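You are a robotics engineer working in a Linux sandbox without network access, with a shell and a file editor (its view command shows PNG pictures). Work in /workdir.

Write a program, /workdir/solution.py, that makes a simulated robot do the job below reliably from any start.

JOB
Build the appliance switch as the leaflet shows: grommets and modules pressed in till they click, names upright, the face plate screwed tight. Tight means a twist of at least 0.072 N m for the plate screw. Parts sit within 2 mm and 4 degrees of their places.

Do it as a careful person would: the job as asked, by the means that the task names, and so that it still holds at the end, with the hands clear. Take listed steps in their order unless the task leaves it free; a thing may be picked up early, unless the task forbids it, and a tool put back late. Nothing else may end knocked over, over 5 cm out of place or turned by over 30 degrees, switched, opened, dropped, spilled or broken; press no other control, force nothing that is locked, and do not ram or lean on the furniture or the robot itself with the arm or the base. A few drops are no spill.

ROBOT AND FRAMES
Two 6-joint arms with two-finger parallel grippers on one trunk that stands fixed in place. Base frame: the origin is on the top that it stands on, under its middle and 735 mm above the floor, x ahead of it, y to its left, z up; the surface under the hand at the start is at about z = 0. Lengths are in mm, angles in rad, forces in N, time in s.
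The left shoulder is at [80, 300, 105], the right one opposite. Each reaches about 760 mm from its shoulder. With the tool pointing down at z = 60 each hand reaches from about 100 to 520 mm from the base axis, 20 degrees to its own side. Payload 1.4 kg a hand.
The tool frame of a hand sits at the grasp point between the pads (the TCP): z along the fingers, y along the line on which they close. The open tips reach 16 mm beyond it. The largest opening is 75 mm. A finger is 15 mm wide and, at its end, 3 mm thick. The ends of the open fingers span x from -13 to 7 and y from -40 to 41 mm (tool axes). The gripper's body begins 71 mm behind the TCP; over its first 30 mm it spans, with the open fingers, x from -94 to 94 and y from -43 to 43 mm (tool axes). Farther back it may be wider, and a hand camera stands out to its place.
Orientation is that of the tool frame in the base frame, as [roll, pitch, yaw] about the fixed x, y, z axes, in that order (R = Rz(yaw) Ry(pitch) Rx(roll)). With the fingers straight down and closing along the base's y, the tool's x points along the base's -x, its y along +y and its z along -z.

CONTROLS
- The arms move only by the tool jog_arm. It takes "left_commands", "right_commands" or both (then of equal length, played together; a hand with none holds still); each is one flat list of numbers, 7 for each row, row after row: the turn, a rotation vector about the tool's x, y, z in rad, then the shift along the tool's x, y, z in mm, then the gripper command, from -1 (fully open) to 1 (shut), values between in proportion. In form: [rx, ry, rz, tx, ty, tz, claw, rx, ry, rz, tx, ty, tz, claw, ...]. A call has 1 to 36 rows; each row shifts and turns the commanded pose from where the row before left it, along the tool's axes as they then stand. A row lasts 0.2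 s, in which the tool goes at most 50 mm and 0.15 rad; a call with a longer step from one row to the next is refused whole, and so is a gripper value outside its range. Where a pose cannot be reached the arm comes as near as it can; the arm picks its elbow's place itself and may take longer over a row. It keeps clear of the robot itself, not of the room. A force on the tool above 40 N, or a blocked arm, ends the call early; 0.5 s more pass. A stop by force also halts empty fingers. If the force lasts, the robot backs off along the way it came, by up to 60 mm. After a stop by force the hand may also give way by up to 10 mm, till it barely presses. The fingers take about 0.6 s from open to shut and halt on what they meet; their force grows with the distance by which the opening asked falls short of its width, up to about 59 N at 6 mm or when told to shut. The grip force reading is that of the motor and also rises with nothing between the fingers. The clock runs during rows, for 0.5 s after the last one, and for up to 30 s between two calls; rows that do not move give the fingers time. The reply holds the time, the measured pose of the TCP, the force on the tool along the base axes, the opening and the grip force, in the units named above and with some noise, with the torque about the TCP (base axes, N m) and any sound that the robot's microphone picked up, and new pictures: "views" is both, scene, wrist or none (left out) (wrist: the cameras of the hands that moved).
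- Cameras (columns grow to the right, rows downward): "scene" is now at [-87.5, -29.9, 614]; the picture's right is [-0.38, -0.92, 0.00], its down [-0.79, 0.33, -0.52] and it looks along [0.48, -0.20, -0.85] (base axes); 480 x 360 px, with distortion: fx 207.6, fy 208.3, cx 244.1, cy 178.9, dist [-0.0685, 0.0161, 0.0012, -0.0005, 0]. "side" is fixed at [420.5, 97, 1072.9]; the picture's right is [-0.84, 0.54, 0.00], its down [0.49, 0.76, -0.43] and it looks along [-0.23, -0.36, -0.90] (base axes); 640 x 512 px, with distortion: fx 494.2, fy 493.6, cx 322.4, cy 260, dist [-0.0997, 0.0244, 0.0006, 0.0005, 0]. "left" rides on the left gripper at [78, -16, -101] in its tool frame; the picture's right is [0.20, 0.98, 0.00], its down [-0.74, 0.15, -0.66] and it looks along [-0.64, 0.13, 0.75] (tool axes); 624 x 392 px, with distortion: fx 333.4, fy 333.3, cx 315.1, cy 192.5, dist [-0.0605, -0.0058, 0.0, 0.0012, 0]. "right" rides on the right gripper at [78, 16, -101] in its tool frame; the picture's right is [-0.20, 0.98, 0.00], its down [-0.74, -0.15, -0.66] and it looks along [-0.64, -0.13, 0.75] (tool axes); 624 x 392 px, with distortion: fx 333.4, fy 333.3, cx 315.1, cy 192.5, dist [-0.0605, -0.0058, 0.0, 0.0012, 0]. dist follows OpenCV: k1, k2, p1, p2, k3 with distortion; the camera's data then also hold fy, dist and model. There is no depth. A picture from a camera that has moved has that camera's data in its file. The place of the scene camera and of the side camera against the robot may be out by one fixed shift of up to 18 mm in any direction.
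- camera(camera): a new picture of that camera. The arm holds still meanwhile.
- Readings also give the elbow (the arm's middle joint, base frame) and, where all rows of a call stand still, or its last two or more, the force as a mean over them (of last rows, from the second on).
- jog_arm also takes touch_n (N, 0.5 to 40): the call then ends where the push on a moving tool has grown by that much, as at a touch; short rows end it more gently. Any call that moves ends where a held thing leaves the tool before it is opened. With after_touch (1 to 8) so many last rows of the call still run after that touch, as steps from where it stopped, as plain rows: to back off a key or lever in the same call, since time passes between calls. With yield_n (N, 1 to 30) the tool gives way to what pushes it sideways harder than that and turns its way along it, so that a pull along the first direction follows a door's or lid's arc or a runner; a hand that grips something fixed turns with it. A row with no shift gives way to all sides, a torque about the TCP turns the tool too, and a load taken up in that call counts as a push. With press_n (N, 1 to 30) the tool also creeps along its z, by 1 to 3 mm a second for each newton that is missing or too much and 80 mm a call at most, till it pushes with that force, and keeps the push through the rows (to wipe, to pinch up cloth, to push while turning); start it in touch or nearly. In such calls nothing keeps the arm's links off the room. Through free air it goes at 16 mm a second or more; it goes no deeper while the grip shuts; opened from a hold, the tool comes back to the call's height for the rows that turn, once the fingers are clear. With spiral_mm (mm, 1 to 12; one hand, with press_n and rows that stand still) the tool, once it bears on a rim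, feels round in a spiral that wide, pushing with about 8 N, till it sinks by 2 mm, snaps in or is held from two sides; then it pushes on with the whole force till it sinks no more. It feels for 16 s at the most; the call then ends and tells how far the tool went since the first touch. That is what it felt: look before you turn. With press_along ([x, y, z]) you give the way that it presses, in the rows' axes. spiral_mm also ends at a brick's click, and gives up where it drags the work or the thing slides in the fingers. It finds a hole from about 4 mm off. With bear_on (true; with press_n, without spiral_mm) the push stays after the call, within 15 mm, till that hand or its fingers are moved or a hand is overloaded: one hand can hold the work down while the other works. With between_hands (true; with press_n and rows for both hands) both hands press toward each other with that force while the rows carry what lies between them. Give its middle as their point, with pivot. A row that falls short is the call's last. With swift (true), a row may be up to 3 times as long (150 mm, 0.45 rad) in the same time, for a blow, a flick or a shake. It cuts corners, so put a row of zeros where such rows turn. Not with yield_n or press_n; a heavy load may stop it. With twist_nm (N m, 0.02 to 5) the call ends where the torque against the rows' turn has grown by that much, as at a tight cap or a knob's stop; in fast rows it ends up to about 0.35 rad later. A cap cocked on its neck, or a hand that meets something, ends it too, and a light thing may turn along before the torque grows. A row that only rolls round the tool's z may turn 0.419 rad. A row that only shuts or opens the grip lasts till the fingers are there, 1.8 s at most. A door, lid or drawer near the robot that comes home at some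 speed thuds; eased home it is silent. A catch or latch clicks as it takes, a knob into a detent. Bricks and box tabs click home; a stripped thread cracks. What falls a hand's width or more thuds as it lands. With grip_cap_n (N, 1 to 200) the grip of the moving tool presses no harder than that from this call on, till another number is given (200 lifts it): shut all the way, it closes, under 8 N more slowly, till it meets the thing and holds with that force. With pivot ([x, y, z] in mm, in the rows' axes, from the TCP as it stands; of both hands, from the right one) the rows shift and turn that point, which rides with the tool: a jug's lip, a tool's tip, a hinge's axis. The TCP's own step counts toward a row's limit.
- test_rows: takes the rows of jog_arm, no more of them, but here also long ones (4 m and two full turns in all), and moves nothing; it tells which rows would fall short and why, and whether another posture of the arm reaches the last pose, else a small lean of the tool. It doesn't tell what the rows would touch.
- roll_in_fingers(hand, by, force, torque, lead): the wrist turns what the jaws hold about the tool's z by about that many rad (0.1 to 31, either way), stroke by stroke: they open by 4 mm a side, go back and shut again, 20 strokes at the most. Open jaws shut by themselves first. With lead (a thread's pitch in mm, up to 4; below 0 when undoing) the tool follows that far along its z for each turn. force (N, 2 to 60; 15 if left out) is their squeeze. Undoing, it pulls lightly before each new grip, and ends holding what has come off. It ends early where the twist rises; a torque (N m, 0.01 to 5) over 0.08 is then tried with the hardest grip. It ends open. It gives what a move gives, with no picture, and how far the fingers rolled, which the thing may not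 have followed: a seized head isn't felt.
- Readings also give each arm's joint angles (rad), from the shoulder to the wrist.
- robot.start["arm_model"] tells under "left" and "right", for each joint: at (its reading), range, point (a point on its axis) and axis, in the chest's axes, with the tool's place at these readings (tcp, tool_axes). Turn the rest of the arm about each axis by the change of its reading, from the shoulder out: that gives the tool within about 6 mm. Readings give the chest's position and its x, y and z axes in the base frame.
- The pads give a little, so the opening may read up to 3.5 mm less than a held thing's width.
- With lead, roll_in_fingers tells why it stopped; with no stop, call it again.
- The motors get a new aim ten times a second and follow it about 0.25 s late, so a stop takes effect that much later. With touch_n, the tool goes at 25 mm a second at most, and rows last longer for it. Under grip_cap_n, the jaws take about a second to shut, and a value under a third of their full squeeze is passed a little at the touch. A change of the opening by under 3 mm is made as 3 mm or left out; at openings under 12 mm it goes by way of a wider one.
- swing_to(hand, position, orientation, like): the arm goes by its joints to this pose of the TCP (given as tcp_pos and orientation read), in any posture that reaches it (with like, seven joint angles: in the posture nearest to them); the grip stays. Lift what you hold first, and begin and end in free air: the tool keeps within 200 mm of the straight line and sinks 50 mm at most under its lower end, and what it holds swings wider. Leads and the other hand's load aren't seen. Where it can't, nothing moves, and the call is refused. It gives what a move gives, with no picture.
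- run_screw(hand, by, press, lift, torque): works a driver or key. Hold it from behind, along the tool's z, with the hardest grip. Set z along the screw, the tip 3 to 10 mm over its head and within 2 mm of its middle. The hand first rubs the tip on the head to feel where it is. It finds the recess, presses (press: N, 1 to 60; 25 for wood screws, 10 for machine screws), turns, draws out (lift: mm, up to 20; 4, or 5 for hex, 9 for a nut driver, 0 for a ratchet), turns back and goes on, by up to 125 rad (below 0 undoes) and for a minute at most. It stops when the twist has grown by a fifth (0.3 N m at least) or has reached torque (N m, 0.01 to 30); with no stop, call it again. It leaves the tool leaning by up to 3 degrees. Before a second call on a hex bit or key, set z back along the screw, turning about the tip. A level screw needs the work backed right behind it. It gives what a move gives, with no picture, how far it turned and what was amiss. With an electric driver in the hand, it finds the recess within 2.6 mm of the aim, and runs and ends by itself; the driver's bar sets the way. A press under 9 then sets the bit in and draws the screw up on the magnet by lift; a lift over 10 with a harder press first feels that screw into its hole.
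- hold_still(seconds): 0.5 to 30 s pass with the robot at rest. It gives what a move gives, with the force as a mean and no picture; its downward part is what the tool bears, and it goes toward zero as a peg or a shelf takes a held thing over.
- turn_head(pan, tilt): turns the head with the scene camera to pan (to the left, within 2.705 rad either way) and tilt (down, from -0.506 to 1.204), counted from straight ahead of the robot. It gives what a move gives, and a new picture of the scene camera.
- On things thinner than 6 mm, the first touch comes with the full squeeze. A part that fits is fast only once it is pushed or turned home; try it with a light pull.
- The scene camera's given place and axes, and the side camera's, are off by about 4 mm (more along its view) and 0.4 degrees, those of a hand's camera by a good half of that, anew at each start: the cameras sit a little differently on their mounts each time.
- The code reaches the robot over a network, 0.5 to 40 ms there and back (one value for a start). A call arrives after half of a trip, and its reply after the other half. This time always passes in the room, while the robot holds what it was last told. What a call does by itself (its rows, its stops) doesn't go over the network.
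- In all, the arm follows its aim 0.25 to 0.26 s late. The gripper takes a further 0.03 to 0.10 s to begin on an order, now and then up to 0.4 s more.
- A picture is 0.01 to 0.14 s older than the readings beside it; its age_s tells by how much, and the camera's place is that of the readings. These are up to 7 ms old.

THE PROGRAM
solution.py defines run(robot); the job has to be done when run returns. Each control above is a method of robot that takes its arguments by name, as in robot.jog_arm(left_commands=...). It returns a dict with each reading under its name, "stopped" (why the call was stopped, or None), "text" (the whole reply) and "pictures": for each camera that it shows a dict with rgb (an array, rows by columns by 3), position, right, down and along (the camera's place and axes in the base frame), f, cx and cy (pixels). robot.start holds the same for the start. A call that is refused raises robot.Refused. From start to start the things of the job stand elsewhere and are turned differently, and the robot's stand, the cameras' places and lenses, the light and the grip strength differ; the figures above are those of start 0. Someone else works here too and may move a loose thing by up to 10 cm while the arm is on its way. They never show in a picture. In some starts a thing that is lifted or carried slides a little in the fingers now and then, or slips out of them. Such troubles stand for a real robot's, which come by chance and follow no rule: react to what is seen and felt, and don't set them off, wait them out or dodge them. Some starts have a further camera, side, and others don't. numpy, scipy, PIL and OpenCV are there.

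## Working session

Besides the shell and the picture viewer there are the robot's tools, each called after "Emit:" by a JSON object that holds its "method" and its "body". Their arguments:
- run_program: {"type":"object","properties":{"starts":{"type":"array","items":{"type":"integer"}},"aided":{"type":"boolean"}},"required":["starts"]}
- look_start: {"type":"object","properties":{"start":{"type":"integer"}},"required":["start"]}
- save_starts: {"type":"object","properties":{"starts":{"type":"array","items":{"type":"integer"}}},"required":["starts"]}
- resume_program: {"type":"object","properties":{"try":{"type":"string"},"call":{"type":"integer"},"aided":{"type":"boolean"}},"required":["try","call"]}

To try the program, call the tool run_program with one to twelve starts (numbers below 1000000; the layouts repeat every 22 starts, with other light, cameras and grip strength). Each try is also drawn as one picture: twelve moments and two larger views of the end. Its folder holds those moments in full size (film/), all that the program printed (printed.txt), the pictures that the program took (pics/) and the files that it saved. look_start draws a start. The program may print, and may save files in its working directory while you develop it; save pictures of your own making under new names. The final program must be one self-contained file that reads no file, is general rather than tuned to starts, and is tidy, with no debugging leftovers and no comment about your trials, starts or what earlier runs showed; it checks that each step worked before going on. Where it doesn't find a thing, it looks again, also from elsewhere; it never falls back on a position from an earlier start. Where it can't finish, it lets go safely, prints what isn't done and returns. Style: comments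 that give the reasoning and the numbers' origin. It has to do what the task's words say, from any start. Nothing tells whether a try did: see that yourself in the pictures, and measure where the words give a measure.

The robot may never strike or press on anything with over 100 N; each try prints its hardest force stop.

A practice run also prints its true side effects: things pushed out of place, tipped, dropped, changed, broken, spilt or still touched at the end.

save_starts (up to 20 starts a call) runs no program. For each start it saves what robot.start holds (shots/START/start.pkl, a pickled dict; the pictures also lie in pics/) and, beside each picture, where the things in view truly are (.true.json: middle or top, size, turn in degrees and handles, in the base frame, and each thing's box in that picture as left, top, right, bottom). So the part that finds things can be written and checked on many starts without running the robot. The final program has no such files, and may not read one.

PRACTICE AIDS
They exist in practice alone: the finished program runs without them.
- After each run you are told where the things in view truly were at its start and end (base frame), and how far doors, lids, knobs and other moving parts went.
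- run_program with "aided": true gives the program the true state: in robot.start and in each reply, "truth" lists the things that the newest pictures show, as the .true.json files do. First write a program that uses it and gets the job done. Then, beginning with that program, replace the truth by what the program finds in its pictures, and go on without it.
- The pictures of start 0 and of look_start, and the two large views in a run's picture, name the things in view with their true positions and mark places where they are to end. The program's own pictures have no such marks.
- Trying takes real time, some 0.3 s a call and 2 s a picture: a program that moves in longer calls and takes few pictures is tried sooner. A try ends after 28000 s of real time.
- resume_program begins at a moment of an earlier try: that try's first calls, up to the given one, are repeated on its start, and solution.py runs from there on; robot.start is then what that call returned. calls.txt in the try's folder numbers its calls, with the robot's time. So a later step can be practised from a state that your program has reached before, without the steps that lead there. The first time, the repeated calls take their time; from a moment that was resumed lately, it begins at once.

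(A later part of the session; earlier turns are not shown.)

```bash
cd /workdir; sed -n 1,420p src/g_build.py
```

```text
# ---------------------------------------------------------------------------------------------
# The job
# ---------------------------------------------------------------------------------------------

SCREW_SLOTS = (20, -20)     # y of the screws in their block
SCREW_FOOT = 11             # the height of their feet there
SCREW_PROUD = 5             # how far a head stands over the plate before it is turned
PITCH = 0.8                 # of an M5 thread
TWIST = 0.08                # N m: the 0.072 asked for, and a margin
STROKE_OPENING = 16         # any wider, and the 3 mm tips may catch on the plate's edges, 12 mm from a screw


class Step:
    """A part and its seat in the box's frame; entry is the height at which it starts to go in.

    Parts are held with the camera looking along their -y, so for a part that is alike either way
    round the seat's yaw says from which side the hand comes.
    """

    def __init__(self, title, kind, seat, entry, name=None):
        self.title, self.kind, self.seat, self.entry, self.name = title, kind, seat, entry, name
        # How deep below the entry it may catch: a screw has to find the plate's hole and the post's.
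        self.rims = (0, THICK) if kind is SCREWS else (0,)
        self.home = None            # where the part was taken from
        self.last = None            # where it left the fingers
        self.astray = None          # the part, if it has been seen to lie amiss since
        self.misses = 0             # how often it has stood on a rim
        self.shift = np.zeros(2)    # by how much its aim is changed for that
        self.error = np.zeros(3)    # by how much pictures misplace it in this grip
        self.presses = 0
        self.turned = 0.0           # rad by which a screw has been turned in

    def stood(self, high, ray):
        """For a part that stands on a rim and shows so high over it. A picture leaves a part's
        distance open, so what is amiss in height is amiss along the line of sight. Besides, the
        next tries go round in a widening spiral."""
        count = self.misses % 12
        self.shift = 0.45 * np.sqrt(count) * heading(2.4 * count)           # the golden angle leaves no gaps
        if self.kind is PLATES:
            self.error = np.clip(self.error[2] + high, 0, 1.8) * ray
        else:                       # a chamfer may have let it in a little, so this is less sure
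            self.shift += 0.7 * np.clip(high, -2, 2) * ray[:2]

    def caught(self, off):
        """For a tilted plate. The window's edge at its high end lies on a module, so the plate
        belongs farther that way, by about its play."""
        self.shift = np.clip(self.shift + 0.7 * np.array([-off[4], off[3]]) / np.linalg.norm(off[3:5]), -2, 2)


def leaflet_steps():
    """The leaflet's steps, up to the screws standing in their holes."""
    # The fingers slope outward on the side away from the camera: that side faces the box's middle.
    steps = [Step(f"{side} grommet", GROMMETS, flat(*hole, FLOOR - FLANGE[0], yaw), FLOOR)
             for side, hole, yaw in zip(("left", "right"), HOLES, (0, np.pi))]
    steps += [Step(f"{side} yoke", YOKES, flat(x, 0, LEDGE, np.pi), RIM - 1)
              for side, x in zip(("top", "bottom"), ROWS)]
    # A row is filled toward the camera, so that no neighbour hides the next window.
    top = LEDGE + THICK
    for x, names in zip(ROWS, np.reshape(list(COLOURS), (2, 4)).tolist()):
        steps += [Step(f"{name} module", MODULES, flat(x, y, top - BEZEL[0]), top, name)
                  for y, name in zip(WINDOWS[::-1], names[::-1])]
    # A seated plate measures a third of a millimetre off the box's middle.
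    steps += [Step("face plate", PLATES, flat(-0.35, -0.25, RIM, np.pi), top - BEZEL[0] + BEZEL[1])]
    return steps + [Step(f"{side} screw", SCREWS, flat(0, y, RIM - 3, np.pi / 2 - 0.2), RIM + THICK)
                    for side, y in zip(("left", "right"), POSTS)]


class Builder:
    def __init__(self, robot):
        self.arm = Arm(robot, "right")
        self.eye = Eye(self.arm)
        self.table = Table(self.eye)
        self.steps = leaflet_steps()
        self.step = None            # the one in hand
        self.held = None            # its part's pose in the tool's frame
        self.doubts = 0             # failures and inspections since it was gripped
        self.slots = list(SCREW_SLOTS)

    def prepare(self):
        self.arm.anchor()
        self.eye.calibrate()
        self.table.survey()

    def persist(self, step, advance, tries=12):
        """Calls advance until it says that the step is done, and gets clear after each failure."""
        self.step, failures = step, 0
        for _ in range(5 * tries):
            try:
                if advance():
                    return
            except (Failed, self.arm.robot.Refused) as trouble:
                print(f"{step.title}: {trouble}")
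                failures += 1
                self.get_clear()
                if failures == tries:
                    break
                self.doubts += 1
        raise Failed(f"{step.title}: given up")

    def fit_part(self, step):
        def advance():
            """Does what is next, going by what the fingers hold and the camera sees."""
            if self.holds() and self.doubts >= 5 and step.kind is not SCREWS:
                self.put_back()                     # the next grip may be a better one
            elif self.holds():
                if self.doubts % 2:                 # after a failure, unless that was of an inspection
                    self.inspect()
                self.insert()
            elif step.last is not None and self.sits():
                return True
            elif step.kind is SCREWS:
                self.pick_screw()
            else:
                self.pick()

        self.arm.heard = ""
        self.persist(step, advance)
        if step.kind is not SCREWS:
            self.table.built = Shape((self.table.built, np.eye(4)), (step.kind.shape, step.seat))
        if step.name:
            self.table.names.remove(step.name)

    def grips(self):
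        """Whether the opening suits the part. The pads give, so it reads up to 3.5 mm too narrow."""
        return self.arm.claw == 1 and -3.6 < self.arm.opening - self.step.kind.width < 1.5

    def holds(self):
        return self.held is not None and self.grips()

    def part(self):
        return self.arm.tool @ self.held

    def rise(self, height=105):
        arm = self.arm
        if arm.tool[2, 3] < height - 5:
            arm.move(arm.leaned(moved(arm.tool, z=12)), pace=10, learn=False)
            arm.move(arm.leaned(at_height(arm.tool, max(height, arm.tool[2, 3]))), learn=False)
        arm.anchor()

    def get_clear(self):
        """After a failure. A part may also slip out on the way up, so that is tried again."""
        arm = self.arm
        for attempt in range(4):
            if self.held is not None and not self.grips():
                self.step.last, self.held = self.part(), None
            try:
                if attempt > 1:                     # by the shoulder alone, which is always in range
                    arm.sink(-30)
                return self.rise()
            except (Failed, arm.robot.Refused) as trouble:
                print(f"On the way up: {trouble}")
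        raise Failed("the hand does not come clear")

    def let_go(self, room):
        self.step.last, self.held = self.part(), None
        self.arm.grip(self.step.kind.width + 2 * room)
        self.rise(110)

    def put_back(self):
        """Sets the held part down where it was taken from."""
        arm, step = self.arm, self.step
        down = arm.leaned(step.home @ inverse(self.held))
        arm.travel(moved(down, z=25))
        arm.move(moved(down, z=3), pace=10)
        arm.sink(arm.tool[2, 3] - down[2, 3] + 1.5)
        self.let_go(5)
        step.last = None

    # ----- taking parts -----

    def grasps(self, thing):
        """All ways to take a thing, the plainest first: (cost, its pose, the tool's in that, opening).

        The thing's frame is turned so that the camera looks along its y.
        """
        arm, kind = self.arm, thing.kind
        bearing = np.arctan2(*(thing.pose[:2, 3] - arm.axis)[::-1])
        # Only on the rack can the fingertips reach below a part.
        tips = kind.tips if abs(thing.pose[2, 3] - RAILS) < 9 else max(kind.tips, 2.5)
        sides = (-1, 1) if kind is MODULES else (-1,)
        leans = (-0.4, -0.25, -0.1, 0, 0.1, 0.2, 0.3, 0.4, 0.5, 0.6)
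        # A lean across the pads tips the part as they shut, which a screw in its hole won't do.
        cants = (0,) if kind is SCREWS else (0, -0.08, 0.08, -0.16, 0.16)
        # Close to the arm's foot the hand stays to one side, and one finger draws the part over.
        asides = (0, -7, 7, -13, 13) if kind in SMALL and arm.reach(thing.pose) < 170 else (0,)
        options = []
        for k, side, lean, cant, aside, room in itertools.product(
                range(kind.turns), sides, leans, cants, asides, (7, 4.5)):
            T = thing.pose @ flat(yaw=2 * np.pi * k / kind.turns)
            hold = hand_at(aside, 0, tips, side * np.pi / 2, lean) @ pose(rotation=turn([cant, 0, 0]))
            cost = (abs(wrap(yaw_of(T) + side * np.pi / 2 - bearing)) + 3 * (side > 0) + 0.4 * (7 - room)
                    + 4 * abs(lean - 0.3 * (kind is SCREWS)) + 15 * abs(cant) + 0.2 * abs(aside))
            options.append((cost, T, hold @ pose((0, 0, -TIPS)), min(75, kind.width + 2 * (room + abs(aside)))))
        return sorted(options, key=lambda option: option[0])

    def plan_grasp(self, thing):
        """The plainest grasp that is in reach and clear of everything else: (hold, opening)."""
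        arm, blocks = self.arm, self.table.work().blocks + self.table.obstacles(but=thing)
        best, plan = -np.inf, None
        for cost, T, hold, opening in self.grasps(thing):
            if -cost < best:
                break
            if arm.joints_for(T @ hold, margin=0.035) is None:
                continue
            try:
                way = arm.way_out(T @ hold, 105)
                way += [pose((a[:3, 3] + b[:3, 3]) / 2, b[:3, :3]) for a, b in zip(way, way[1:])]
                # A move ends up to 3 mm off, so each millimetre less than that weighs heavily.
                merit = min(clearance(np.vstack([arm.outline(tool, opening) for tool in way]), blocks) - 3.5, 0) - cost
                if merit > best and arm.keeps_off_itself(T @ hold):
                    best, plan = merit, (T, hold, opening)
            except Failed:
                continue
        if plan is None:
            raise Failed(f"the {thing.kind.name} is out of reach")
        thing.pose = plan[0]
        self.arm.ask(plan[2])
        return plan[1]

    def shut_on(self, T):
        """Grips the part at T, and works out how it lies then: flat pads square it and centre it."""
        arm, kind, before = self.arm, self.step.kind, self.arm.opening
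        arm.grip(0)
        if not self.grips():
            opening = arm.opening
            arm.grip(before)
            raise Failed(f"the fingers shut to {opening} mm, which is no {kind.name}")
        held = inverse(arm.tool) @ T
        pinch = apply(held, (0, 0, kind.tips + 4)) * [1, 0, 1]
        held[:3, :3] = turn(np.cross(held[:3, 0], [0, np.sign(held[1, 0]), 0])) @ held[:3, :3]
        self.held = pose(pinch, held[:3, :3]) @ pose((0, 0, -kind.tips - 4))
        self.doubts, self.step.error = 0, np.zeros(3)
        if self.step.home is None:
            self.step.home = self.part()

    def pick(self):
        """Comes down in stages and looks again at each, since the part may be moved meanwhile."""
        arm, table, step, kind = self.arm, self.table, self.step, self.step.kind
        if step.last is not None and not step.astray and kind in FLAT:
            step.astray = table.find_fallen(kind, step.last)
        thing = step.astray or table.find(kind, step.name)
        hold = self.plan_grasp(thing)
        arm.travel(moved(thing.pose @ hold, z=45))
        view = self.eye.look()
        table.confirm(thing, view, 30 if kind in FLAT else 15)
        if kind in SMALL:
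            table.scan(view, SMALL)
        hold = self.plan_grasp(thing)
        over = arm.leaned(moved(thing.pose @ hold, z=kind.size[2] - kind.tips + 8))
        if np.linalg.norm(gap(over, arm.tool)[3:]) > 0.5:
            arm.travel(over)
        else:
            arm.move(over)
        table.confirm(thing, self.eye.look(), 6)
        if step.name and not step.astray and table.choose(kind, step.name) is not thing:
            raise Failed("from close by, the module has another colour")
        grasp = arm.leaned(thing.pose @ hold)
        arm.move(at_height(grasp, (grasp[2, 3] + over[2, 3]) / 2), moved(grasp, z=1), pace=15)
        # A grip that is too deep would stand on the yoke before the module has clicked.
        for _ in range(3):
            arm.level((thing.pose @ hold)[2, 3])
            table.confirm(thing, self.eye.look(), 3)
            if abs(gap(thing.pose @ hold, arm.tool)[2]) < 1.2:
                break
        self.shut_on(thing.pose)
        table.forget(thing)
        step.last = step.astray = None
        if not self.nearly_home():
            tilt = tilt_of(thing.pose)
            arm.move(arm.leaned(moved(arm.tool, z=30 + 70 * tilt)), pace=20, learn=False)
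            if tilt > 0.04:                         # its low edge would catch on the way
                arm.move(arm.leaned(flat(*self.part()[:3, 3], yaw_of(self.part())) @ inverse(self.held)), pace=20)
            arm.anchor()
            self.find_held(self.eye.look())

    def pick_screw(self):
        """Takes the next screw by its head. The block's edges show where it stands."""
        arm, table = self.arm, self.table
        if not self.slots:
            raise Failed("no screw is left in the block")
        block = table.find(BLOCKS)
        block.pose = flat(*block.pose[:3, 3], wrap(yaw_of(block.pose) - yaw_of(table.layout), np.pi)
                          + yaw_of(table.layout))
        screw = Thing(SCREWS, block.pose @ pose((0, self.slots[0], SCREW_FOOT)))
        hold = self.plan_grasp(screw)
        slot = inverse(block.pose) @ screw.pose
        arm.travel(moved(screw.pose @ hold, z=40))
        table.confirm(block, self.eye.look(), 15)
        arm.move(arm.leaned(moved(block.pose @ slot @ hold, z=12)))
        # The finger that comes first tips the screw, and the pads keep it so: the hand is centred.
        for round_ in range(3):
            table.confirm(block, self.eye.look(), 6)
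            before = arm.aim
            arm.settle(block.pose @ slot @ hold, (0, 0, TIPS), 0.5, 9, round_ == 0)
            if arm.aim is before:
                break
        arm.level((block.pose @ slot @ hold)[2, 3], 0.6)
        table.confirm(block, self.eye.look(), 3)
        self.shut_on(block.pose @ slot)
        self.slots.pop(0)
        self.step.last = None
        arm.move(arm.leaned(moved(arm.tool, z=12)), pace=6, learn=False)
        arm.move(arm.leaned(moved(arm.tool, z=28)), pace=15, learn=False)
        arm.anchor()
        self.inspect()

    def fit_held(self, view, slide, spread):
        """Fits the part in the fingers. Gives the match and the part's pose in the tool's frame."""
        kind = self.step.kind
        if not self.holds():
            raise Failed(f"the {kind.name} has left the fingers")
        pinch = pose((0, 0, kind.tips + 4))         # it can only swing about the pads
        fit = Fit(view, Shape((kind.shape, inverse(pinch))), self.part() @ pinch @ from_step(np.array(slide, float)),
                  spread, front=self.table.work())
        return fit.match, inverse(self.arm.tool) @ fit.pose @ inverse(pinch)

    def find_held(self, view):
        """Finds the part in the fingers, where it may have slid or swung. This takes a plain
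        background: over the box there are too many edges to mistake for its own."""
        crooked, spread = (0,), [0.5, 1, 1.5, 0.03, 0.015, 0.015]
        if self.step.kind is SCREWS:
            # The pads leave a part no play across them, but a screw's head is too low to be squared.
            crooked, spread = (0, -0.1, 0.1), [0.3, 0.6, 0.6, 0.1, 0.1, 0.01]
            view.show_brass()
        match, held = 0, None
        for slides in ([(0, 0, 0, 0, b, 0) for b in crooked],
                       itertools.product([0], (0, -3, 3), (0, -3, -6), (0, -0.15, 0.15, -0.3, 0.3), crooked, [0])):
            best = max((self.fit_held(view, slide, spread) for slide in slides), key=lambda fit: fit[0])
            if best[0] > match + 0.08:
                match, held = best
            if match > 0.78:
                break
        if match < 0.66:
            raise Failed(f"the {self.step.kind.name} does not show in the fingers as it was taken")
        self.held = held

    def inspect(self):
        """Looks at the held part afresh, over the place that it came from, each time a little
        differently. A screw does not show against wood: it goes where the modules lay."""
        arm, change = self.arm, self.doubts % 3
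        if self.step.kind is SCREWS:
            bearing = 0.15 * change - 1.2
            arm.travel(hand_at(*(arm.axis + 240 * heading(bearing)), 105, bearing))
        else:
            arm.travel(moved(self.step.home @ inverse(self.held), z=45 + 5 * change))
        self.find_held(self.eye.look())
        self.doubts += self.doubts % 2

    # ----- putting them in -----

    def see_box(self, view, part):
        """The box's pose as this view has it. Close up that beats the calibration by a millimetre."""
        eye, built, front = self.eye, self.table.built, Shape((self.step.kind.shape, part))

        def fits(guesses, spread, reaches):
            return [Fit(view, built, T, [spread] * 3 + [spread / 250] * 3, reaches, front) for T in guesses]

        found = fits([eye.box], 1.5, (6, 4, 3, 2))
        if found[0].match < 0.78:
            # Neighbouring edges may have been mixed up, or the box pushed, by the hand or by someone.
            found += fits([moved(eye.box, x, y) for x in (-2, 0, 2) for y in (-2, 0, 2)], 1.5, (4, 3, 2, 2))
            found += fits([eye.box] + box_places(view, built, eye.box), 3, (10, 8, 6, 4, 3, 2))
        # Another place has to fit clearly better, and a far one much better: the rows repeat themselves.
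        fit = max(found, key=lambda fit: fit.match + 0.05 * (fit is found[0]) - 0.1 * (apart(fit.pose, eye.box) > 10))
        if fit.match < 0.55 or apart(fit.pose, eye.box) > 10:
            self.rise(120)
            if self.holds() and self.step.kind is PLATES:   # it would hide the box
                self.put_back()
            eye.find_box_again(built)
            raise Failed("the box was not where it had been")
        if apart(fit.pose, eye.box) > 3:
            eye.box = flat(*fit.pose[:2, 3], 0, yaw_of(fit.pose))
        return fit.pose

    def see_entry(self, touching=False):
        """Looks at the held part and the box. Gives the pose at which the part starts to go in."""
        view, kind = self.eye.look(), self.step.kind
        # A long part may be swung by what it touches; a small one stays, and hardly shows then.
        # A screw does not show against the brass plate at all.
        if kind in FLAT or (kind in SMALL and not touching):
            match, held = self.fit_held(view, np.zeros(6), [0.15, 0.3, 0.8, 0.03 if touching else 0.01, 0.005, 0.005])
            if match > 0.72:
                self.held = held
            elif match < 0.45:
                raise Failed(f"the {kind.name} has shifted in the fingers")
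        elif not self.holds():
            raise Failed(f"the {kind.name} has left the fingers")
        return moved(self.see_box(view, self.part()) @ at_height(self.step.seat, self.step.entry), *self.step.error)

    def ray(self):
        """The line of sight to the held part, scaled to a height of 1."""
        ray = self.part()[:3, 3] - (self.arm.tool @ self.eye.mount)[:3, 3]
        return ray / ray[2]

    def carry_over(self, T):
        """Brings the held part over a pose in the box's frame, to 14 mm above its entry."""
        over = at_height(self.eye.box @ T, self.step.entry + 14) @ inverse(self.held)
        self.arm.travel(over, 85 + max(self.step.kind.tips, 8) + TIPS)

    def feel_plate(self):
        """So little shows of a held screw that its distance is out by up to 3 mm. Setting its foot
        on the plate, beside the hole, settles that."""
        step = self.step
        self.carry_over(moved(step.seat, y=-0.15 * step.seat[1, 3]))
        step.error = np.zeros(3)
        entry = self.see_entry()
        self.arm.sink(self.part()[2, 3] - entry[2, 3] + 5, self.held[:3, 3])
        step.error = gap(self.part(), self.see_entry(touching=True))[2] * self.ray()
        self.rise()

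    def line_up(self):
        """Settles the held part over its entry, looking again until that changes nothing."""
        arm, step = self.arm, self.step
        self.carry_over(step.seat)
        depth = 0.7 * step.rims[-1]                 # its arc has to pass all rims; the last is the tightest
        for round_ in range(4):
            entry, before = self.see_entry(), arm.aim
            arm.settle(moved(entry, *step.shift, -depth) @ inverse(self.held), self.held[:3, 3],
```

```bash
cd /workdir; sed -n 420,640p src/g_build.py; cat dev2.py
```

```text
            arm.settle(moved(entry, *step.shift, -depth) @ inverse(self.held), self.held[:3, 3],
                       0.35 if step.kind is SCREWS else 0.45, 8 + depth, round_ == 0)
            if arm.aim is before:
                break
        return entry

    def rub(self, rim):
        """Slides the part to and fro, ever harder, until it drops past a rim at this height.

        Modules sit a little askew, which leaves the plate less play across the rows than a picture
        can tell. The plate in turn may sit off the posts, so a screw feels to all sides, in a star.
        """
        arm, rest, foot = self.arm, self.arm.aim, self.held[:3, 3]
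        corner, gain = (np.pi, 0.2) if self.step.kind is PLATES else (2.4, 0.12)
        for k in range(16):
            push = (0.6 + gain * k) * heading(yaw_of(self.eye.box) + corner * k)         # N
            arm.ramp(rest + arm.lag_for([*push, -1.5], foot), 4 + k // 2)
            if self.part()[2, 3] < rim - 2:
                break
        arm.ramp(rest, 4)

    def enter(self, entry, depth):
        """Lowers the held part past a rim. The arm gives, so only a picture tells if it did.
        Gives the entry as last seen, or None if the part stands on the rim."""
        arm, step, foot = self.arm, self.step, self.held[:3, 3]
        arm.sink(self.part()[2, 3] - entry[2, 3] + depth + step.kind.inside + 2.5, foot)
        for again in (False, True):
            if again and step.kind in (PLATES, SCREWS):
                self.rub(entry[2, 3] - depth)
            elif again:                             # it may only rub on the hole's wall: a light push
                arm.ramp(arm.q + arm.sag + arm.lag_for([0, 0, -7], foot), 4)
            entry = self.see_entry(touching=True)
            off = gap(self.part(), entry)
            tilted = step.kind in FLAT and np.linalg.norm(off[3:5]) > 0.035
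            if off[2] + depth < -step.kind.inside and not tilted:
                return entry
        if tilted and step.kind is PLATES:
            step.caught(off)
        else:
            step.stood(off[2] + depth, self.ray())
        step.misses += 1
        if step.misses % 4 == 0:
            raise Failed("it keeps standing on the rim")
        self.rise()

    def press(self, seated, forces):
        """Pushes harder and harder, straight down, until there is a click."""
        arm, foot = self.arm, self.held[:3, 3]
        for force in forces:
            q = arm.joints_for(at_height(seated, arm.tool[2, 3]), arm.q)
            if q is None or (self.step.kind.clicks and "snap" in arm.heard):
                break
            arm.ramp(q + arm.sag + arm.lag_for([0, 0, -force], foot), 3)
        arm.ramp(arm.q + arm.sag, 3)

    def nearly_home(self):
        """Whether the held part is in its hole and only wants a harder push."""
        step, part = self.step, self.part()
        return step.kind.clicks and apart(part, self.eye.box @ step.seat) < 5 and part[2, 3] < step.entry - 2.5

    def insert(self):
        arm, step, kind = self.arm, self.step, self.step.kind
        if kind is SCREWS and step.misses % 4 == 0:
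            self.feel_plate()
        if self.nearly_home():
            entry = self.see_entry(touching=True)
        else:
            entry = self.line_up()
            for depth in step.rims:
                entry = self.enter(entry, depth)
                if entry is None:
                    return
        if kind in (PLATES, SCREWS):
            # The modules guide the plate down the last 4 mm, and the post holds a screw upright.
            height = arm.tool[2, 3]
            arm.ramp(arm.q + arm.sag, 2)
            if arm.tool[2, 3] > height + 2:         # easing off lifts the hand by 1 mm at the most
                raise Failed(f"the {kind.name} has jumped out again")
            step.presses += 1
            return self.let_go(1.5 if kind is PLATES else 5.5)
        step.presses += 1
        # From here on the part is not to be pulled: the box would come up with it.
        try:
            seated = moved(entry, z=step.seat[2, 3] - step.entry) @ inverse(self.held)
            arm.move(seated, pace=8, learn=False)
            self.press(seated, range(11, 36, 4) if kind.clicks else [5])
        finally:
            self.let_go(3)

    def sits(self):
        """Whether the part that has left the fingers is home. If it lies amiss, that is noted."""
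        step, kind = self.step, self.step.kind
        seat = self.eye.box @ step.seat
        step.astray = None
        # A frame that lies off along its bars still fits most edges, so it must have been let go here.
        if apart(step.last, seat) > (6 if kind in FLAT else 25):
            return False
        if kind is SCREWS:
            return step.presses > 0                 # it was seen to go in, and is felt when turned
        if kind.clicks and "snap" in self.arm.heard:
            return True
        for yaw in (None, -0.9, 0.9):
            if yaw is not None:
                self.arm.travel(hand_at(*seat[:2, 3], 110, yaw_of(self.eye.box) + yaw))
            view = self.eye.look()
            box = self.see_box(view, seat)
            fits = [Fit(view, kind.shape, moved(box @ step.seat, z=high), [2, 2, 3, 0.04, 0.04, 0.05],
                        front=Shape((self.table.built, box))) for high in (0, 4, 8, 12, 17)]
            fit = max(fits, key=lambda fit: fit.match + 0.05 * (fit is fits[0]))
            if fit.match < (0.83 if kind in FLAT else SURE - 0.06):     # the box's edges mimic a frame's
                continue
            off = gap(fit.pose, box @ step.seat)
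            # 2 mm and 4 degrees are allowed; a picture is good to half of that, and less in height.
            if np.linalg.norm(off[:2]) < 2.2 and off[2] < 2.8 and abs(off[3:]).max() < (0.06 if kind.clicks else 0.03):
                if not kind.clicks:
                    return True
                if step.presses >= 3:
                    print(f"{step.title}: in its place after three hard pushes, but no click was heard")
                    return True
            step.astray = Thing(kind, fit.pose, sure=True)
        if step.astray and kind is PLATES and tilt_of(step.astray.pose) > 0.04:
            step.caught(gap(step.astray.pose, seat))
        print(f"{step.title}: it is not home yet")
        return False

    # ----- tightening -----

    def turn_in(self, turns):
        """Turns a screw by its head, stroke by stroke, until it has made so many turns or is tight."""
        arm, step = self.arm, self.step
        arm.ask(STROKE_OPENING)
        seat = self.eye.box @ step.seat
        first, last = yaw_of(self.eye.box) + 1.3, yaw_of(self.eye.box) - 1.3
        arm.travel(hand_at(*seat[:2, 3], 110, (first + last) / 2))
        hole = self.see_box(self.eye.look(), seat) @ at_height(step.seat, step.entry)

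        def over(yaw, height):
            return hand_at(*hole[:2, 3], step.entry + TIPS + height, yaw)

        stops, leeway = 0, 0.6
        for _ in range(32):
            if step.turned > 2 * np.pi * turns:
                return True
            proud = SCREW_PROUD - PITCH * step.turned / (2 * np.pi)
            # The pads pop off a head unless they cover 3 of its 4 mm, and must not scrape the plate.
            height = 0.3 if stops else max(proud - 0.7, 0.3)
            if apart(arm.tool, hole) > 7:
                raise Failed("the hand has been pushed off the screw")
            arm.anchor()
            # The hand wanders by millimetres as it rolls back, so it does that high over the plate,
            # and then a little forward, or the wrist's friction would count as twist.
            arm.move(at_height(arm.tool, over(first, height + 8)[2, 3]), over(first + 0.2, height + 8),
                     over(first, height + 6), over(first, height + 1.5))
            arm.level(over(first, height)[2, 3], 0.5)
            if gap(arm.tool, over(first, height))[2] > leeway:
                leeway += 0.2                       # it may be the plate that keeps the hand up
                continue
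            arm.grip(0)
            roll = arm.q[5]
            try:
                if not self.grips():
                    raise Failed(f"the fingers shut to {arm.opening} mm, which is no screw's head")
                # A stop may come from the arm's own friction, so it has to come again, and more
                # often if the thread is not yet used up.
                if stops >= (2 if proud < 1 else 5):
                    # A last stroke in which the pads slip leaves all the twist that they can give.
                    arm.move(over(first - 1.2, height), pace=20, learn=False)
                    return True
                arm.move(over(last, height), learn=False, twist_nm=TWIST)
                stops = 0
            except Failed as trouble:
                if "torque" in str(trouble):
                    stops += 1
                elif "left the tool" not in str(trouble):
                    raise
            finally:
                step.turned += abs(arm.q[5] - roll)
                arm.grip(STROKE_OPENING)
        raise Failed("the twist does not rise")

    def screw_tight(self):
        """Both threads are started first: pads that slip on a tight head may jolt the box enough
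        to throw out a screw that only stands in its hole. One that fails does not stop the other."""
        for turns in (2, np.inf):
            loose = []
            for step in self.steps[-2:]:
                try:
                    self.persist(step, partial(self.turn_in, turns), 6)
                except Failed:
                    loose.append(step.title)
                self.get_clear()
        if loose:
            raise Failed(f"the twist was not reached at the {' and the '.join(loose)}")

    def withdraw(self):
        """Ends with an empty, open hand, over the table and clear of the work."""
        arm = self.arm
        self.get_clear()
        if self.holds():
            self.put_back()
        arm.ask(75)
        arm.travel(hand_at(*(arm.axis + 280 * heading(-1.1)), 140, -1.1), 120)


def run(robot):
    builder = Builder(robot)
    jobs = [("finding the things", builder.prepare)]
    jobs += [(step.title, partial(builder.fit_part, step)) for step in builder.steps]
    jobs += [("tightening", builder.screw_tight)]
    try:
        while jobs:
            jobs[0][1]()
            jobs.pop(0)
        print("The switch is built.")
    except (Failed, robot.Refused) as trouble:
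        print(f"Stopped: {trouble}. Not done: {', '.join(title for title, _ in jobs)}.")
    try:
        builder.withdraw()
    except (Failed, robot.Refused) as trouble:
        print(f"The hand could not be withdrawn: {trouble}")

# ---- tracing
def things(name=''):
    t=next((r['truth'] for n,k,r in LOG[::-1] if r.get('truth')),[]); t=t['things'] if isinstance(t,dict) else t
    return [x for x in t if name in x['name']]
def trace(cls,name,fmt=None):
    f=getattr(cls,name)
    def g(s,*a,**k):
        try: r=f(s,*a,**k)
        except Failed as e:
            if not getattr(e,'told',0): note('  !!',name,str(e)[:150]); e.told=1
            raise
        if fmt:
            m=fmt(s,r,*a,**k)
            if m is not None: note(' ',name,*m)
        return r
    setattr(cls,name,g)
FITS=[]
_fi=Fit.__init__
def fi(s,view,shape,guess,*a,**k): _fi(s,view,shape,guess,*a,**k); s.guess=guess; FITS.append(s); del FITS[:-8]
Fit.__init__=fi
def fs(f): return (f'{f.match:.2f}/{f.shown:.1f}',s6(gap(f.pose,f.guess)))
def bestfit(n): return fs(max(FITS[-n:],key=lambda f:f.match))
trace(Table,'confirm',lambda s,r,t,v,rad:(t.kind.name,*bestfit(2),t.colours[-1] if t.colours else ''))
trace(Table,'survey',lambda s,r:[f'\n      {t.kind.name} {t.pose[:3,3].round()} {np.degrees(yaw_of(t.pose)):.0f} m{t.match:.2f} '+(f'{min(COLOURS,key=t.unlike)} {min(map(t.unlike,COLOURS)):.2f} n{len(t.colours)}' if t.colours else '') for t in s.things])
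trace(Eye,'calibrate',lambda s,r:('off',s.arm.offsets*1e3,'box',s6(to_step(s.box)),'mount',s6(to_step(inverse(MOUNT)@s.mount)),len(s.sightings)))
trace(Eye,'find_box_again',lambda s,r,*a:(s6(to_step(s.box)),))
trace(Builder,'plan_grasp',lambda s,r,t:(t.pose[:3,3].round(),'yaw %.0f'%np.degrees(wrap(yaw_of(t.pose@r)+np.pi)),'z',(r[:3,2]).round(2),'aside %.0f'%apply(r,(0,0,TIPS))[0],'open %.0f'%(37.5*(1-s.arm.claw)),'room %.1f'%clearance(s.arm.outline(t.pose@r,37.5*(1-s.arm.claw)),s.table.obstacles(t))))
trace(Builder,'shut_on',lambda s,r,t:(s.arm.opening,s.arm.reply['right_grip_force'],'held',s.held[:3,3].round(1),'off',(inverse(s.arm.tool)@t)[1,3]))
_fh=Builder.fit_held; HM=[]
def fit_held(s,view,slide,spread):
    r=_fh(s,view,slide,spread); HM.append(r[0])
    if spread[0]<.2: note('  held',f'{r[0]:.2f}',s6(to_step(inverse(s.held)@r[1])),s.arm.opening)
    return r
Builder.fit_held=fit_held
_sh=Builder.find_held
def find_held(s,view):
    h=s.held; HM.clear()
    try: _sh(s,view)
    except Failed as e: note('  !! find_held',str(e),np.round(sorted(HM)[-3:],2)); e.told=1; raise
    note('  find_held',f'{max(HM):.2f} n{len(HM)}',s6(to_step(inverse(h)@s.held)),s.arm.opening)
Builder.find_held=find_held
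_sb=Builder.see_box
def see_box(s,view,part):
    FITS.clear(); VIEWS[-1].update(part=part,step=s.step.title); b=s.eye.box
    try: r=_sb(s,view,part)
    except Failed as e: note('  !! see_box',str(e),[round(float(f.match),2) for f in FITS]); e.told=1; raise
    note('  see_box',[round(float(f.match),2) for f in FITS],s6(gap(r,b))); return r
Builder.see_box=see_box
trace(Builder,'feel_plate',lambda s,r:(s.step.error,))
trace(Builder,'line_up',lambda s,r,*a:(s6(gap(s.part(),r)),'shift',s.step.shift))
trace(Builder,'see_entry',lambda s,r,**k:(s6(gap(s.part(),r)),) if (s.part()-r)[2,3]<3 else None)
trace(Builder,'enter',lambda s,r,e,d:('on the rim',d) if r is None else None)
trace(Builder,'press',lambda s,r,S,f:(s6(gap(s.arm.tool,S)),s.arm.heard,'F',max(x[2]['right_ft_force'][2] for x in LOG[-4:] if 'right_ft_force' in x[2])))
trace(Builder,'sits',lambda s,r:(r,*(bestfit(5) if FITS and (s.step.kind in FLAT or not r) else ())))
trace(Arm,'send',lambda s,r,*a,**k:('heard',s.reply['heard']) if s.reply.get('heard','snap')!='snap' else ('stroke',s.opening,s.reply['right_grip_force'],'lag %.0f'%((s.aim-s.q-s.sag)[5]*1e3),s.tool[:3,3].round(1)) if 'twist_nm' in k else None)
for n in('pick','insert','pick_screw','turn_in','put_back'): trace(Builder,n,lambda s,r,*a:('done',))
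_persist=Builder.persist
STATES={}
def persist(s,step,adv,*a,**k):
    title=(('start ' if adv.args[0]<9 else 'tighten ') if isinstance(adv,partial) else '')+step.title
    if RESUME:
        if title==_title: GO[0]=1
        if GO[0]!=1: return
    def strip(t): return (t.kind.name,{k:v for k,v in t.__dict__.items() if k!='kind'})
    STATES[title]=pickle.dumps(dict(call=s.arm.robot.n+RESUME.get('call',0),arm={k:v for k,v in s.arm.__dict__.items() if k in('offsets','sag','claw','aim','ring')},eye={k:v for k,v in s.eye.__dict__.items() if k!='arm'},things=[strip(t) for t in s.table.things],turned=[x.turned for x in s.steps],slots=s.slots,layout=s.table.layout))
    pickle.dump(STATES,open('states.pkl','wb')); note('==',title,'call',s.arm.robot.n+RESUME.get('call',0)); _persist(s,step,adv,*a,**k)
    if RESUME and title==_last: GO[0]=2
Builder.persist=persist
RESUME={}; GO=[0]
if os.path.exists('/workdir/resume.txt'):
    _d,_title,_last=(open('/workdir/resume.txt').read().strip().split('|')+[''])[:3]
    _S=pickle.load(open(f'/workdir/runs/{_d}/states.pkl','rb'))
    RESUME=pickle.loads(_S[_title] if _title in _S else _S['setting the '+_title])
    def prepare(s):
        s.arm.__dict__.update(RESUME['arm']); s.eye.__dict__.update(RESUME['eye']); s.slots=RESUME.get('slots',s.slots); s.table.layout=RESUME.get('layout',s.eye.box)
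        for x,t in zip(s.steps,RESUME.get('turned',())): x.turned=t
        K={k.name:k for k in globals().values() if isinstance(k,Kind)}
        for k,d in RESUME['things']: t=Thing(K[k],np.eye(4)); t.__dict__.update(d); s.table.things.append(t)
    Builder.prepare=prepare
trace(Table,'find_fallen',lambda s,r,k,l:('last',l[:3,3].round(),'->',None if r is None else (r.pose[:3,3].round(),round(np.degrees(yaw_of(r.pose))),round(np.degrees(tilt_of(r.pose)))),[(x['centre'],x['yaw'],x['tilt']) for x in things(k.name)]))
_rub=Builder.rub
def rub(s,rim):
    n=len(MOVES); p=s.part(); _rub(s,rim)
    note('  rub',*[((s.arm.chain.forward(m[4]+s.arm.offsets)[0]@s.held)[:3,3]-[*p[:2,3],rim]).round(1) for m in MOVES[n:]])
Builder.rub=rub
```

```bash
cd /workdir; cat src/a_geometry.py src/b_arm.py; cat t96.py
```

```text
"""Builds the appliance switch with the right arm, guided by that arm's hand camera."""
import itertools
from functools import lru_cache, partial

import cv2
import numpy as np
from scipy import ndimage, optimize
from scipy.spatial.transform import Rotation


class Failed(Exception):
    """A step that did not work; the message says what was seen or felt."""


# ---------------------------------------------------------------------------------------------
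# Poses: 4 x 4 matrices, in mm and rad
# ---------------------------------------------------------------------------------------------

def turn(vector):
    return cv2.Rodrigues(np.asarray(vector, float))[0]


def pose(position=(0, 0, 0), rotation=None):
    T = np.eye(4)
    T[:3, 3] = position
    if rotation is not None:
        T[:3, :3] = rotation
    return T


def flat(x=0, y=0, z=0, yaw=0):
    return pose((x, y, z), turn([0, 0, yaw]))


def inverse(T):
    return pose(-T[:3, :3].T @ T[:3, 3], T[:3, :3].T)


def apply(T, points):
    return np.asarray(points, float) @ T[:3, :3].T + T[:3, 3]


def from_step(step):
    """The pose for six numbers: a shift and a rotation vector."""
    return pose(step[:3], turn(step[3:]))


def to_step(T):
    return np.r_[T[:3, 3], Rotation.from_matrix(T[:3, :3]).as_rotvec()]


def gap(goal, now):
    """The shift and the turn, in base axes, that lead from one pose to another."""
    return np.r_[goal[:3, 3] - now[:3, 3], to_step(goal @ inverse(now))[3:]]


def moved(T, x=0, y=0, z=0):
    return pose((x, y, z)) @ T


def at_height(T, z):
    return moved(T, z=z - T[2, 3])


def yaw_of(T):
    return np.arctan2(T[1, 0], T[0, 0])


def tilt_of(T):
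    return np.arccos(np.clip(T[2, 2], -1, 1))


def wrap(angle, period=2 * np.pi):
    return (angle + period / 2) % period - period / 2


def heading(angle):
    return np.array([np.cos(angle), np.sin(angle)])


def apart(A, B):
    """The distance of two poses, seen from above."""
    return np.linalg.norm(A[:2, 3] - B[:2, 3])


def hand_at(x, y, z, yaw, lean=0.0):
    """The tool pointing down, its camera looking along yaw; lean swings the tips that way."""
    return flat(x, y, z, yaw) @ pose(rotation=turn([0, np.pi - lean, 0]))


# ---------------------------------------------------------------------------------------------
# The arm
# ---------------------------------------------------------------------------------------------

JOINTS = [0, 1, 3, 4, 5, 6]                                 # the third of the seven never moves
STIFFNESS = np.array([80, 80, 80, 10, 10, 10]) * 1e3        # N mm/rad: force read over lag read
FRICTION = np.array([5, 10, 11, 11, 7, 6]) * 1e-3           # rad by which a moving joint trails
MOST_SAG = 0.014                                            # rad; more than that is no sag but a touch


def eased(rows):
    """Shares of a way, slow at both ends and nowhere faster than in so many even rows."""
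    rows = int(np.ceil(rows * np.pi / 2)) + 1
    return (1 - np.cos(np.arange(1, rows + 1) * np.pi / rows)) / 2


class Chain:
    """The arm's kinematics, from robot.start["arm_model"]."""

    def __init__(self, start, side):
        model, chest = start["arm_model"][side], np.array(start["chest position"])
        self.rest = np.array(model["at"])[JOINTS]
        self.limits = np.array(model["range"])[JOINTS]
        self.points = np.array(model["point"])[JOINTS] + chest
        axes = np.array(model["axis"])[JOINTS]
        self.axes = axes / np.linalg.norm(axes, axis=1, keepdims=True)
        self.tool = pose(model["tcp"] + chest,
                         Rotation.from_matrix(np.transpose(model["tool_axes"])).as_matrix())

    def forward(self, q):
        """The tool's pose and its Jacobian."""
        R, t, axes, points = np.eye(3), np.zeros(3), [], []
        for axis, point, angle in zip(self.axes, self.points, q - self.rest):
            axes.append(R @ axis)
            points.append(R @ point + t)
            R = R @ turn(axis * angle)
            t = points[-1] - R @ point
        T = pose(t, R) @ self.tool
        return T, np.vstack([np.cross(axes, T[:3, 3] - points).T, np.transpose(axes)])

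    def solve(self, goal, q):
        """The joint angles near q that give this pose, or None."""
        for _ in range(40):
            T, J = self.forward(q)
            step = np.linalg.lstsq(J, gap(goal, T), rcond=None)[0]
            if abs(step).max() < 1e-5:
                return q
            q = q + step * min(1, 0.3 / abs(step).max())
        return None


class Arm:
    """Moves the hand to true poses in spite of joint offsets, sag and friction.

    A joint comes to rest short of its aim by sag + friction in the way it last went. The sag is
    tracked from move to move and both are added to the aim. Since rows are steps from the last
    commanded pose, that pose is kept here as well.
    """

    def __init__(self, robot, side):
        self.robot, self.side = robot, side
        self.chain = Chain(robot.start, side)
        self.axis = self.chain.points[0, :2]        # where the arm's first joint stands
        self.offsets = np.zeros(6)                  # true joint angle minus reading
        self.sag = np.zeros(6)
        self.ring = 290                             # how far from its axis the hand swings freely
        self.claw = -1.0
        self.heard = ""
        self.read(robot.start)
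        self.aim = self.q.copy()

    def read(self, reply):
        """Takes in a reply. Joint and pose readings are merged, each weighed by its noise."""
        self.reply = reply
        q = np.array(reply[self.side + "_joint angles"])[JOINTS]
        told = pose(reply[self.side + "_tcp_pos"],
                    Rotation.from_euler("xyz", reply[self.side + "_orientation"]).as_matrix())
        T, J = self.chain.forward(q)
        weight = 1 / np.array([0.15] * 3 + [1.5e-3] * 3)
        rows = np.vstack([J * weight[:, None], np.eye(6) / 0.7e-3])
        self.q = q + np.linalg.lstsq(rows, np.r_[gap(told, T) * weight, np.zeros(6)], rcond=None)[0]
        self.opening = reply[self.side + "_opening"]
        self.heard += str(reply.get("heard", ""))

    @property
    def tool(self):
        return self.chain.forward(self.q + self.offsets)[0]

    def joints_for(self, goal, near=None, margin=0.02):
        """The readings at which the hand truly has this pose, or None if it is out of reach."""
        if near is None:
            # The posture at the start, swung toward the goal and rolled to its yaw.
            bearing = np.arctan2(*(goal[:2, 3] - self.axis)[::-1])
            near = np.r_[bearing, self.chain.rest[1:5], wrap(bearing - yaw_of(goal) + np.pi)]
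        q = self.chain.solve(goal, near + self.offsets)
        if q is None:
            return None
        q = q - self.offsets
        low, high = self.chain.limits.T
        return q if ((q > low + margin) & (q < high - margin)).all() else None

    def outline(self, T, opening):
        """Points on the hand at T, and on the wrist's motor: 168 mm behind the TCP that sticks out
        from the roll axis by 100 mm, always away from the arm's foot."""
        hub = apply(T, (-44, 0, -168))
        side = np.r_[heading(np.arctan2(*(hub[:2] - self.axis)[::-1]) + np.pi / 2), 0]
        axes = np.array([np.cross(T[:3, 2], side), side, T[:3, 2]])
        motor = np.array(list(itertools.product(range(0, 106, 15), (-34, -12, 12, 34), (-34, 34))))
        return np.vstack([apply(T, hand_points(opening)), hub + motor @ axes])

    def leaned(self, goal):
        """The pose with the tips swung outward as far as the wrist's range makes necessary."""
        out = goal[:2, 3] - self.axis
        hinge = np.array([out[1], -out[0], 0]) / np.linalg.norm(out)
        for lean in np.arange(0, 0.9, 0.03):
            T = pose(goal[:3, 3], turn(lean * hinge) @ goal[:3, :3])
            if self.joints_for(T, margin=0.035) is not None:
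                return T
        raise Failed("a pose is out of reach")

    def rows(self, aims):
        """The rows through these joint aims, as jog_arm takes them; a still row is exactly zero."""
        poses = [self.chain.forward(aim)[0] for aim in [self.aim, *aims]]
        steps = [to_step(inverse(a) @ b).round(7) for a, b in zip(poses, poses[1:])]
        return {self.side + "_commands": [float(value) for step in steps
                                          for value in (*step[3:], *step[:3], self.claw)]}

    def send(self, aims, **options):
        """Plays a list of joint aims, one to a row."""
        for first in range(0, len(aims), 36):
            some = aims[first:first + 36]
            self.read(self.robot.jog_arm(**self.rows(some), **options))
            self.check()
            self.aim = some[-1]

    def check(self):
        """After a call that ended early, the commanded pose is the measured one."""
        if self.reply["stopped"] or any("out of reach" in key for key in self.reply):
            self.aim = self.q.copy()
            raise Failed(self.reply["stopped"] or "a pose was out of reach")

    def anchor(self):
        """Makes the commanded pose known again, as it shifts a little whenever the hand bears on
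        something. swing_to is the one control that sets it outright."""
        self.aim = self.q + self.sag
        T = self.chain.forward(self.aim)[0]
        self.read(self.robot.swing_to(
            hand=self.side, position=T[:3, 3].tolist(),
            orientation=Rotation.from_matrix(T[:3, :3]).as_euler("xyz").tolist(),
            like=self.reply[self.side + "_joint angles"]))
        self.check()

    def path(self, start, goal, pace, q):
        """Joint angles along a straight line, eased at both ends, at most pace mm to a row."""
        step = gap(goal, start)
        rows = max(np.linalg.norm(step[:3]) / pace, np.linalg.norm(step[3:]) / min(0.13, pace / 200))
        path = []
        for share in eased(rows):
            q = self.joints_for(pose(start[:3, 3] + share * step[:3],
                                     turn(share * step[3:]) @ start[:3, :3]), q)
            if q is None:
                raise Failed("a pose on the way is out of reach")
            path.append(q)
        return path

    def move(self, *goals, pace=40, learn=True, **options):
        """Goes through these poses along straight lines."""
        start, path = self.tool, [self.q]
        for goal in goals:
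            path += self.path(start, goal, pace, path[-1])
            start = goal
        self.follow(path, learn, **options)

    def swing(self, start, end):
        """Joint angles straight from one posture to another, eased at both ends."""
        poses = [self.chain.forward(q)[0] for q in np.linspace(start, end, 11)]
        steps = np.array([to_step(inverse(a) @ b) for a, b in zip(poses, poses[1:])])
        rows = 10 * max(np.linalg.norm(steps[:, :3], axis=1).max() / 40,
                        np.linalg.norm(steps[:, 3:], axis=1).max() / 0.13)
        return [start + share * (end - start) for share in eased(rows)]

    def way_out(self, T, height):
        """The poses that lead from T up to a height and in to where the arm can swing freely."""
        way = [T]
        if T[2, 3] < height - 3:
            way.append(self.leaned(at_height(T, height)))
        if self.reach(T) > self.ring + 1:
            way.append(self.leaned(self.drawn_in(way[-1], self.ring)))
        return way

    def reach(self, T):
        return np.linalg.norm(T[:2, 3] - self.axis)

    def drawn_in(self, T, reach):
        return moved(T, *((T[:2, 3] - self.axis) * min(0, reach / self.reach(T) - 1)))

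    def route(self, goal, height=105):
        """The way to a pose over the top of what is on the table, the TCP at this height or more."""
        start, goal, path = self.tool, self.leaned(goal), [self.q]
        out, back = self.way_out(start, height), self.way_out(goal, height)[::-1]
        for a, b in zip(out, out[1:]):
            path += self.path(a, b, 40, path[-1])
        path += self.swing(path[-1], self.joints_for(back[0]))
        for a, b in zip(back, back[1:]):
            path += self.path(a, b, 40, path[-1])
        return path

    def travel(self, goal, height=105):
        self.follow(self.route(goal, height))

    def keeps_off_itself(self, goal):
        """Asks the robot whether it can go there. It only ever minds poses near the arm's foot."""
        if self.reach(goal) > 200:
            return True
        path = self.route(self.drawn_in(goal, self.reach(goal) - 4))
        aims = [path[k] + self.sag for k in np.linspace(0, len(path) - 1, 12).astype(int)]
        return "fall short" not in self.robot.test_rows(**self.rows(aims))["text"]

    def follow(self, path, learn=True, **options):
        """Plays a path of joint angles. In touch with things, learn is to be off."""
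        lag, aims, ways = self.aim - self.q - self.sag, [], np.zeros(6)
        for before, q in zip(path, path[1:]):
            # A joint that turns about first has to be led through its friction; one that hardly
            # moves keeps its lag, as breaking it loose would only scatter it.
            share = np.clip(abs(q - before) / 0.004, 0, 1)
            lag = lag + share * (np.sign(q - before) * FRICTION * 0.8 - lag)
            ways = ways + share * (np.sign(q - before) - ways)
            aims.append(q + self.sag + np.clip(lag, -1.5 * FRICTION, 1.5 * FRICTION))
        self.send(aims, **options)
        if learn:
            self.learn(0.3 * abs(ways) * (self.aim - self.q - self.sag - ways * FRICTION))

    def learn(self, change):
        self.sag = np.clip(self.sag + change, -MOST_SAG, MOST_SAG)

    def shake(self, q, used=True):
        """Brings the joints in use to q by a dying shake, which frees them from their friction."""
        aim = np.where(used, q + self.sag, self.aim)
        swing = FRICTION * [1, 1, -1, 1, 1, 1] * used       # the elbow against shoulder and wrist
        way = self.swing(self.aim, aim) if abs(aim - self.aim).max() > 0.04 else []
        self.send(way + [aim + swing * size * (-1) ** k for k, size in enumerate(np.linspace(2.8, 0.9, 10))]
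                  + [aim])
        self.learn(0.6 * (self.aim - self.q - self.sag) * used)

    def jacobian(self, point):
        """For a point that rides with the tool."""
        T, J = self.chain.forward(self.q + self.offsets)
        J[:3] += np.cross(J[3:].T, T[:3, :3] @ point).T
        return J

    def settle(self, goal, point=(0, 0, 0), within=0.45, above=8.0, afresh=True):
        """Stops above a goal pose, on the arc on which sink() then brings a point of the tool to
        within so many mm of where the goal has it."""
        allowed = np.array([within, within, 2.5, 0.015, 0.015, 0.008])
        target = self.joints_for(goal, self.q)
        if target is None:
            raise Failed("a pose is out of reach")
        target[1] += above / self.jacobian(point)[2, 1]
        if afresh:
            self.shake(target)
        for _ in range(7):
            # What is left of an error once the shoulder has brought the point down, and the height.
            J = self.jacobian(point)
            J = (J - np.outer(J[:, 1] * [1, 1, 0, 1, 1, 1], J[2]) / J[2, 1]) / allowed[:, None]
            error = J @ (target - self.q)
            if abs(error).max() < 1:
                return
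            # Each joint that is shaken comes to rest some 1.5 mrad off: use those that leave least.
            options = []
            for used in map(np.array, itertools.product((False, True), repeat=6)):
                if used.any():
                    change = np.zeros(6)
                    change[used] = np.linalg.lstsq(J[:, used], error, rcond=None)[0]
                    left = np.sum((error - J @ change) ** 2) + np.sum((1.2e-3 * J[:, used]) ** 2)
                    options.append((left + 0.01 * used.sum() + np.sum((change / 0.03) ** 2), change, used))
            _, change, used = min(options, key=lambda option: option[0])
            self.shake(self.q + change, used)

    def sink(self, depth, point=(0, 0, 0)):
        """Lowers the hand by the shoulder alone. The other joints stay stuck, so the line is kept."""
        change = -depth / self.jacobian(point)[2, 1]
        aim = self.aim.copy()
        aim[1] = self.q[1] + self.sag[1] + change + np.sign(change) * FRICTION[1]
        rows = 2 + int(abs(depth) / 3)
        self.send([self.aim + (aim - self.aim) * (k + 1) / rows for k in range(rows)])

    def level(self, height, within=0.8):
        """Brings the TCP to a height that it is near already, unless something is in the way."""
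        sag = self.sag
        for _ in range(5):
            if abs(self.tool[2, 3] - height) < within:
                return
            self.sink(self.tool[2, 3] - height)
            self.learn(np.eye(6)[1] * 0.7 * np.clip(height - self.tool[2, 3], -2, 2) / self.jacobian((0, 0, 0))[2, 1])
        self.sag = sag

    def lag_for(self, force, point=(0, 0, 0)):
        """How far the aims must lie beyond the joints for this force at a point of the tool."""
        return self.jacobian(point)[:3].T @ force / STIFFNESS

    def ramp(self, aim, rows):
        self.send([self.aim + (aim - self.aim) * (k + 1) / rows for k in range(rows)])

    def ask(self, opening):
        """Sets the opening in mm for the rows to come; 0 is the hardest grip."""
        self.claw = float(np.clip(1 - opening / 37.5, -1, 1))

    def grip(self, opening):
        self.ask(opening)
        self.send([self.aim])
from t93 import *
import re
from multiprocessing import Pool
def hole(view,T):
    steps=np.arange(-10,10.1,.25); near=steps[16:-16]
    light=view.sample(view.project(apply(T,np.stack(np.broadcast_arrays(steps[:,None],steps,0),-1)))).sum(2)
    disc=np.clip(np.hypot(near[:,None],near)-2.7,-.5,.5).astype(np.float32)
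    sc=cv2.matchTemplate(light,disc,cv2.TM_CCOEFF_NORMED)
    return sc.max(),T[:2,:2]@near[np.argwhere(sc==sc.max())[0]]
for d in sys.argv[1:]:
    r=Run(d); title=None; sh=None; offs=[]
    for l in open(r.d+'/notes.txt'):
        if '==' in l: title=l.split('==')[1].split('call')[0].strip()
        if title not in('left screw','right screw'): continue
        m=re.match(r'\[(\d+) v(\d+) \d+s\]\s+(?:!! )?(\w+) (.*)',l)
        if not m: continue
        nums=np.array(re.findall(r'-?\d+\.?\d*',m[4]),float); n=int(m[2])
        if m[3]=='line_up': sh=nums[6:]; lu=nums[:2]; offs=[]
        if m[3]=='see_entry' and sh is not None and abs(nums[1])<5: offs.append((n,nums[:3]))
        if m[3] in('enter','insert') and offs:
            n,o=offs[-1]; v=r.view(n); p=r.views[n]['part']; ray=p[:3,3]-v.camera[:3,3]; ray/=ray[2]
            if o[2]>-3:
                sc,h=hole(v,flat(*p[:3,3]))
                print(d[-12:],title[0],n,'lu',lu,'shift',sh,'first',(offs[0][1][:2]-offs[0][1][2]*ray[:2]).round(1),'second',(o[:2]-o[2]*ray[:2]).round(1),'by hole',(-h).round(1),'%.2f'%sc,'ray %.1f'%ray[0])
            else: print(d[-12:],title[0],n,'lu',lu,'shift',sh,'IN',o)
            offs=[]
```

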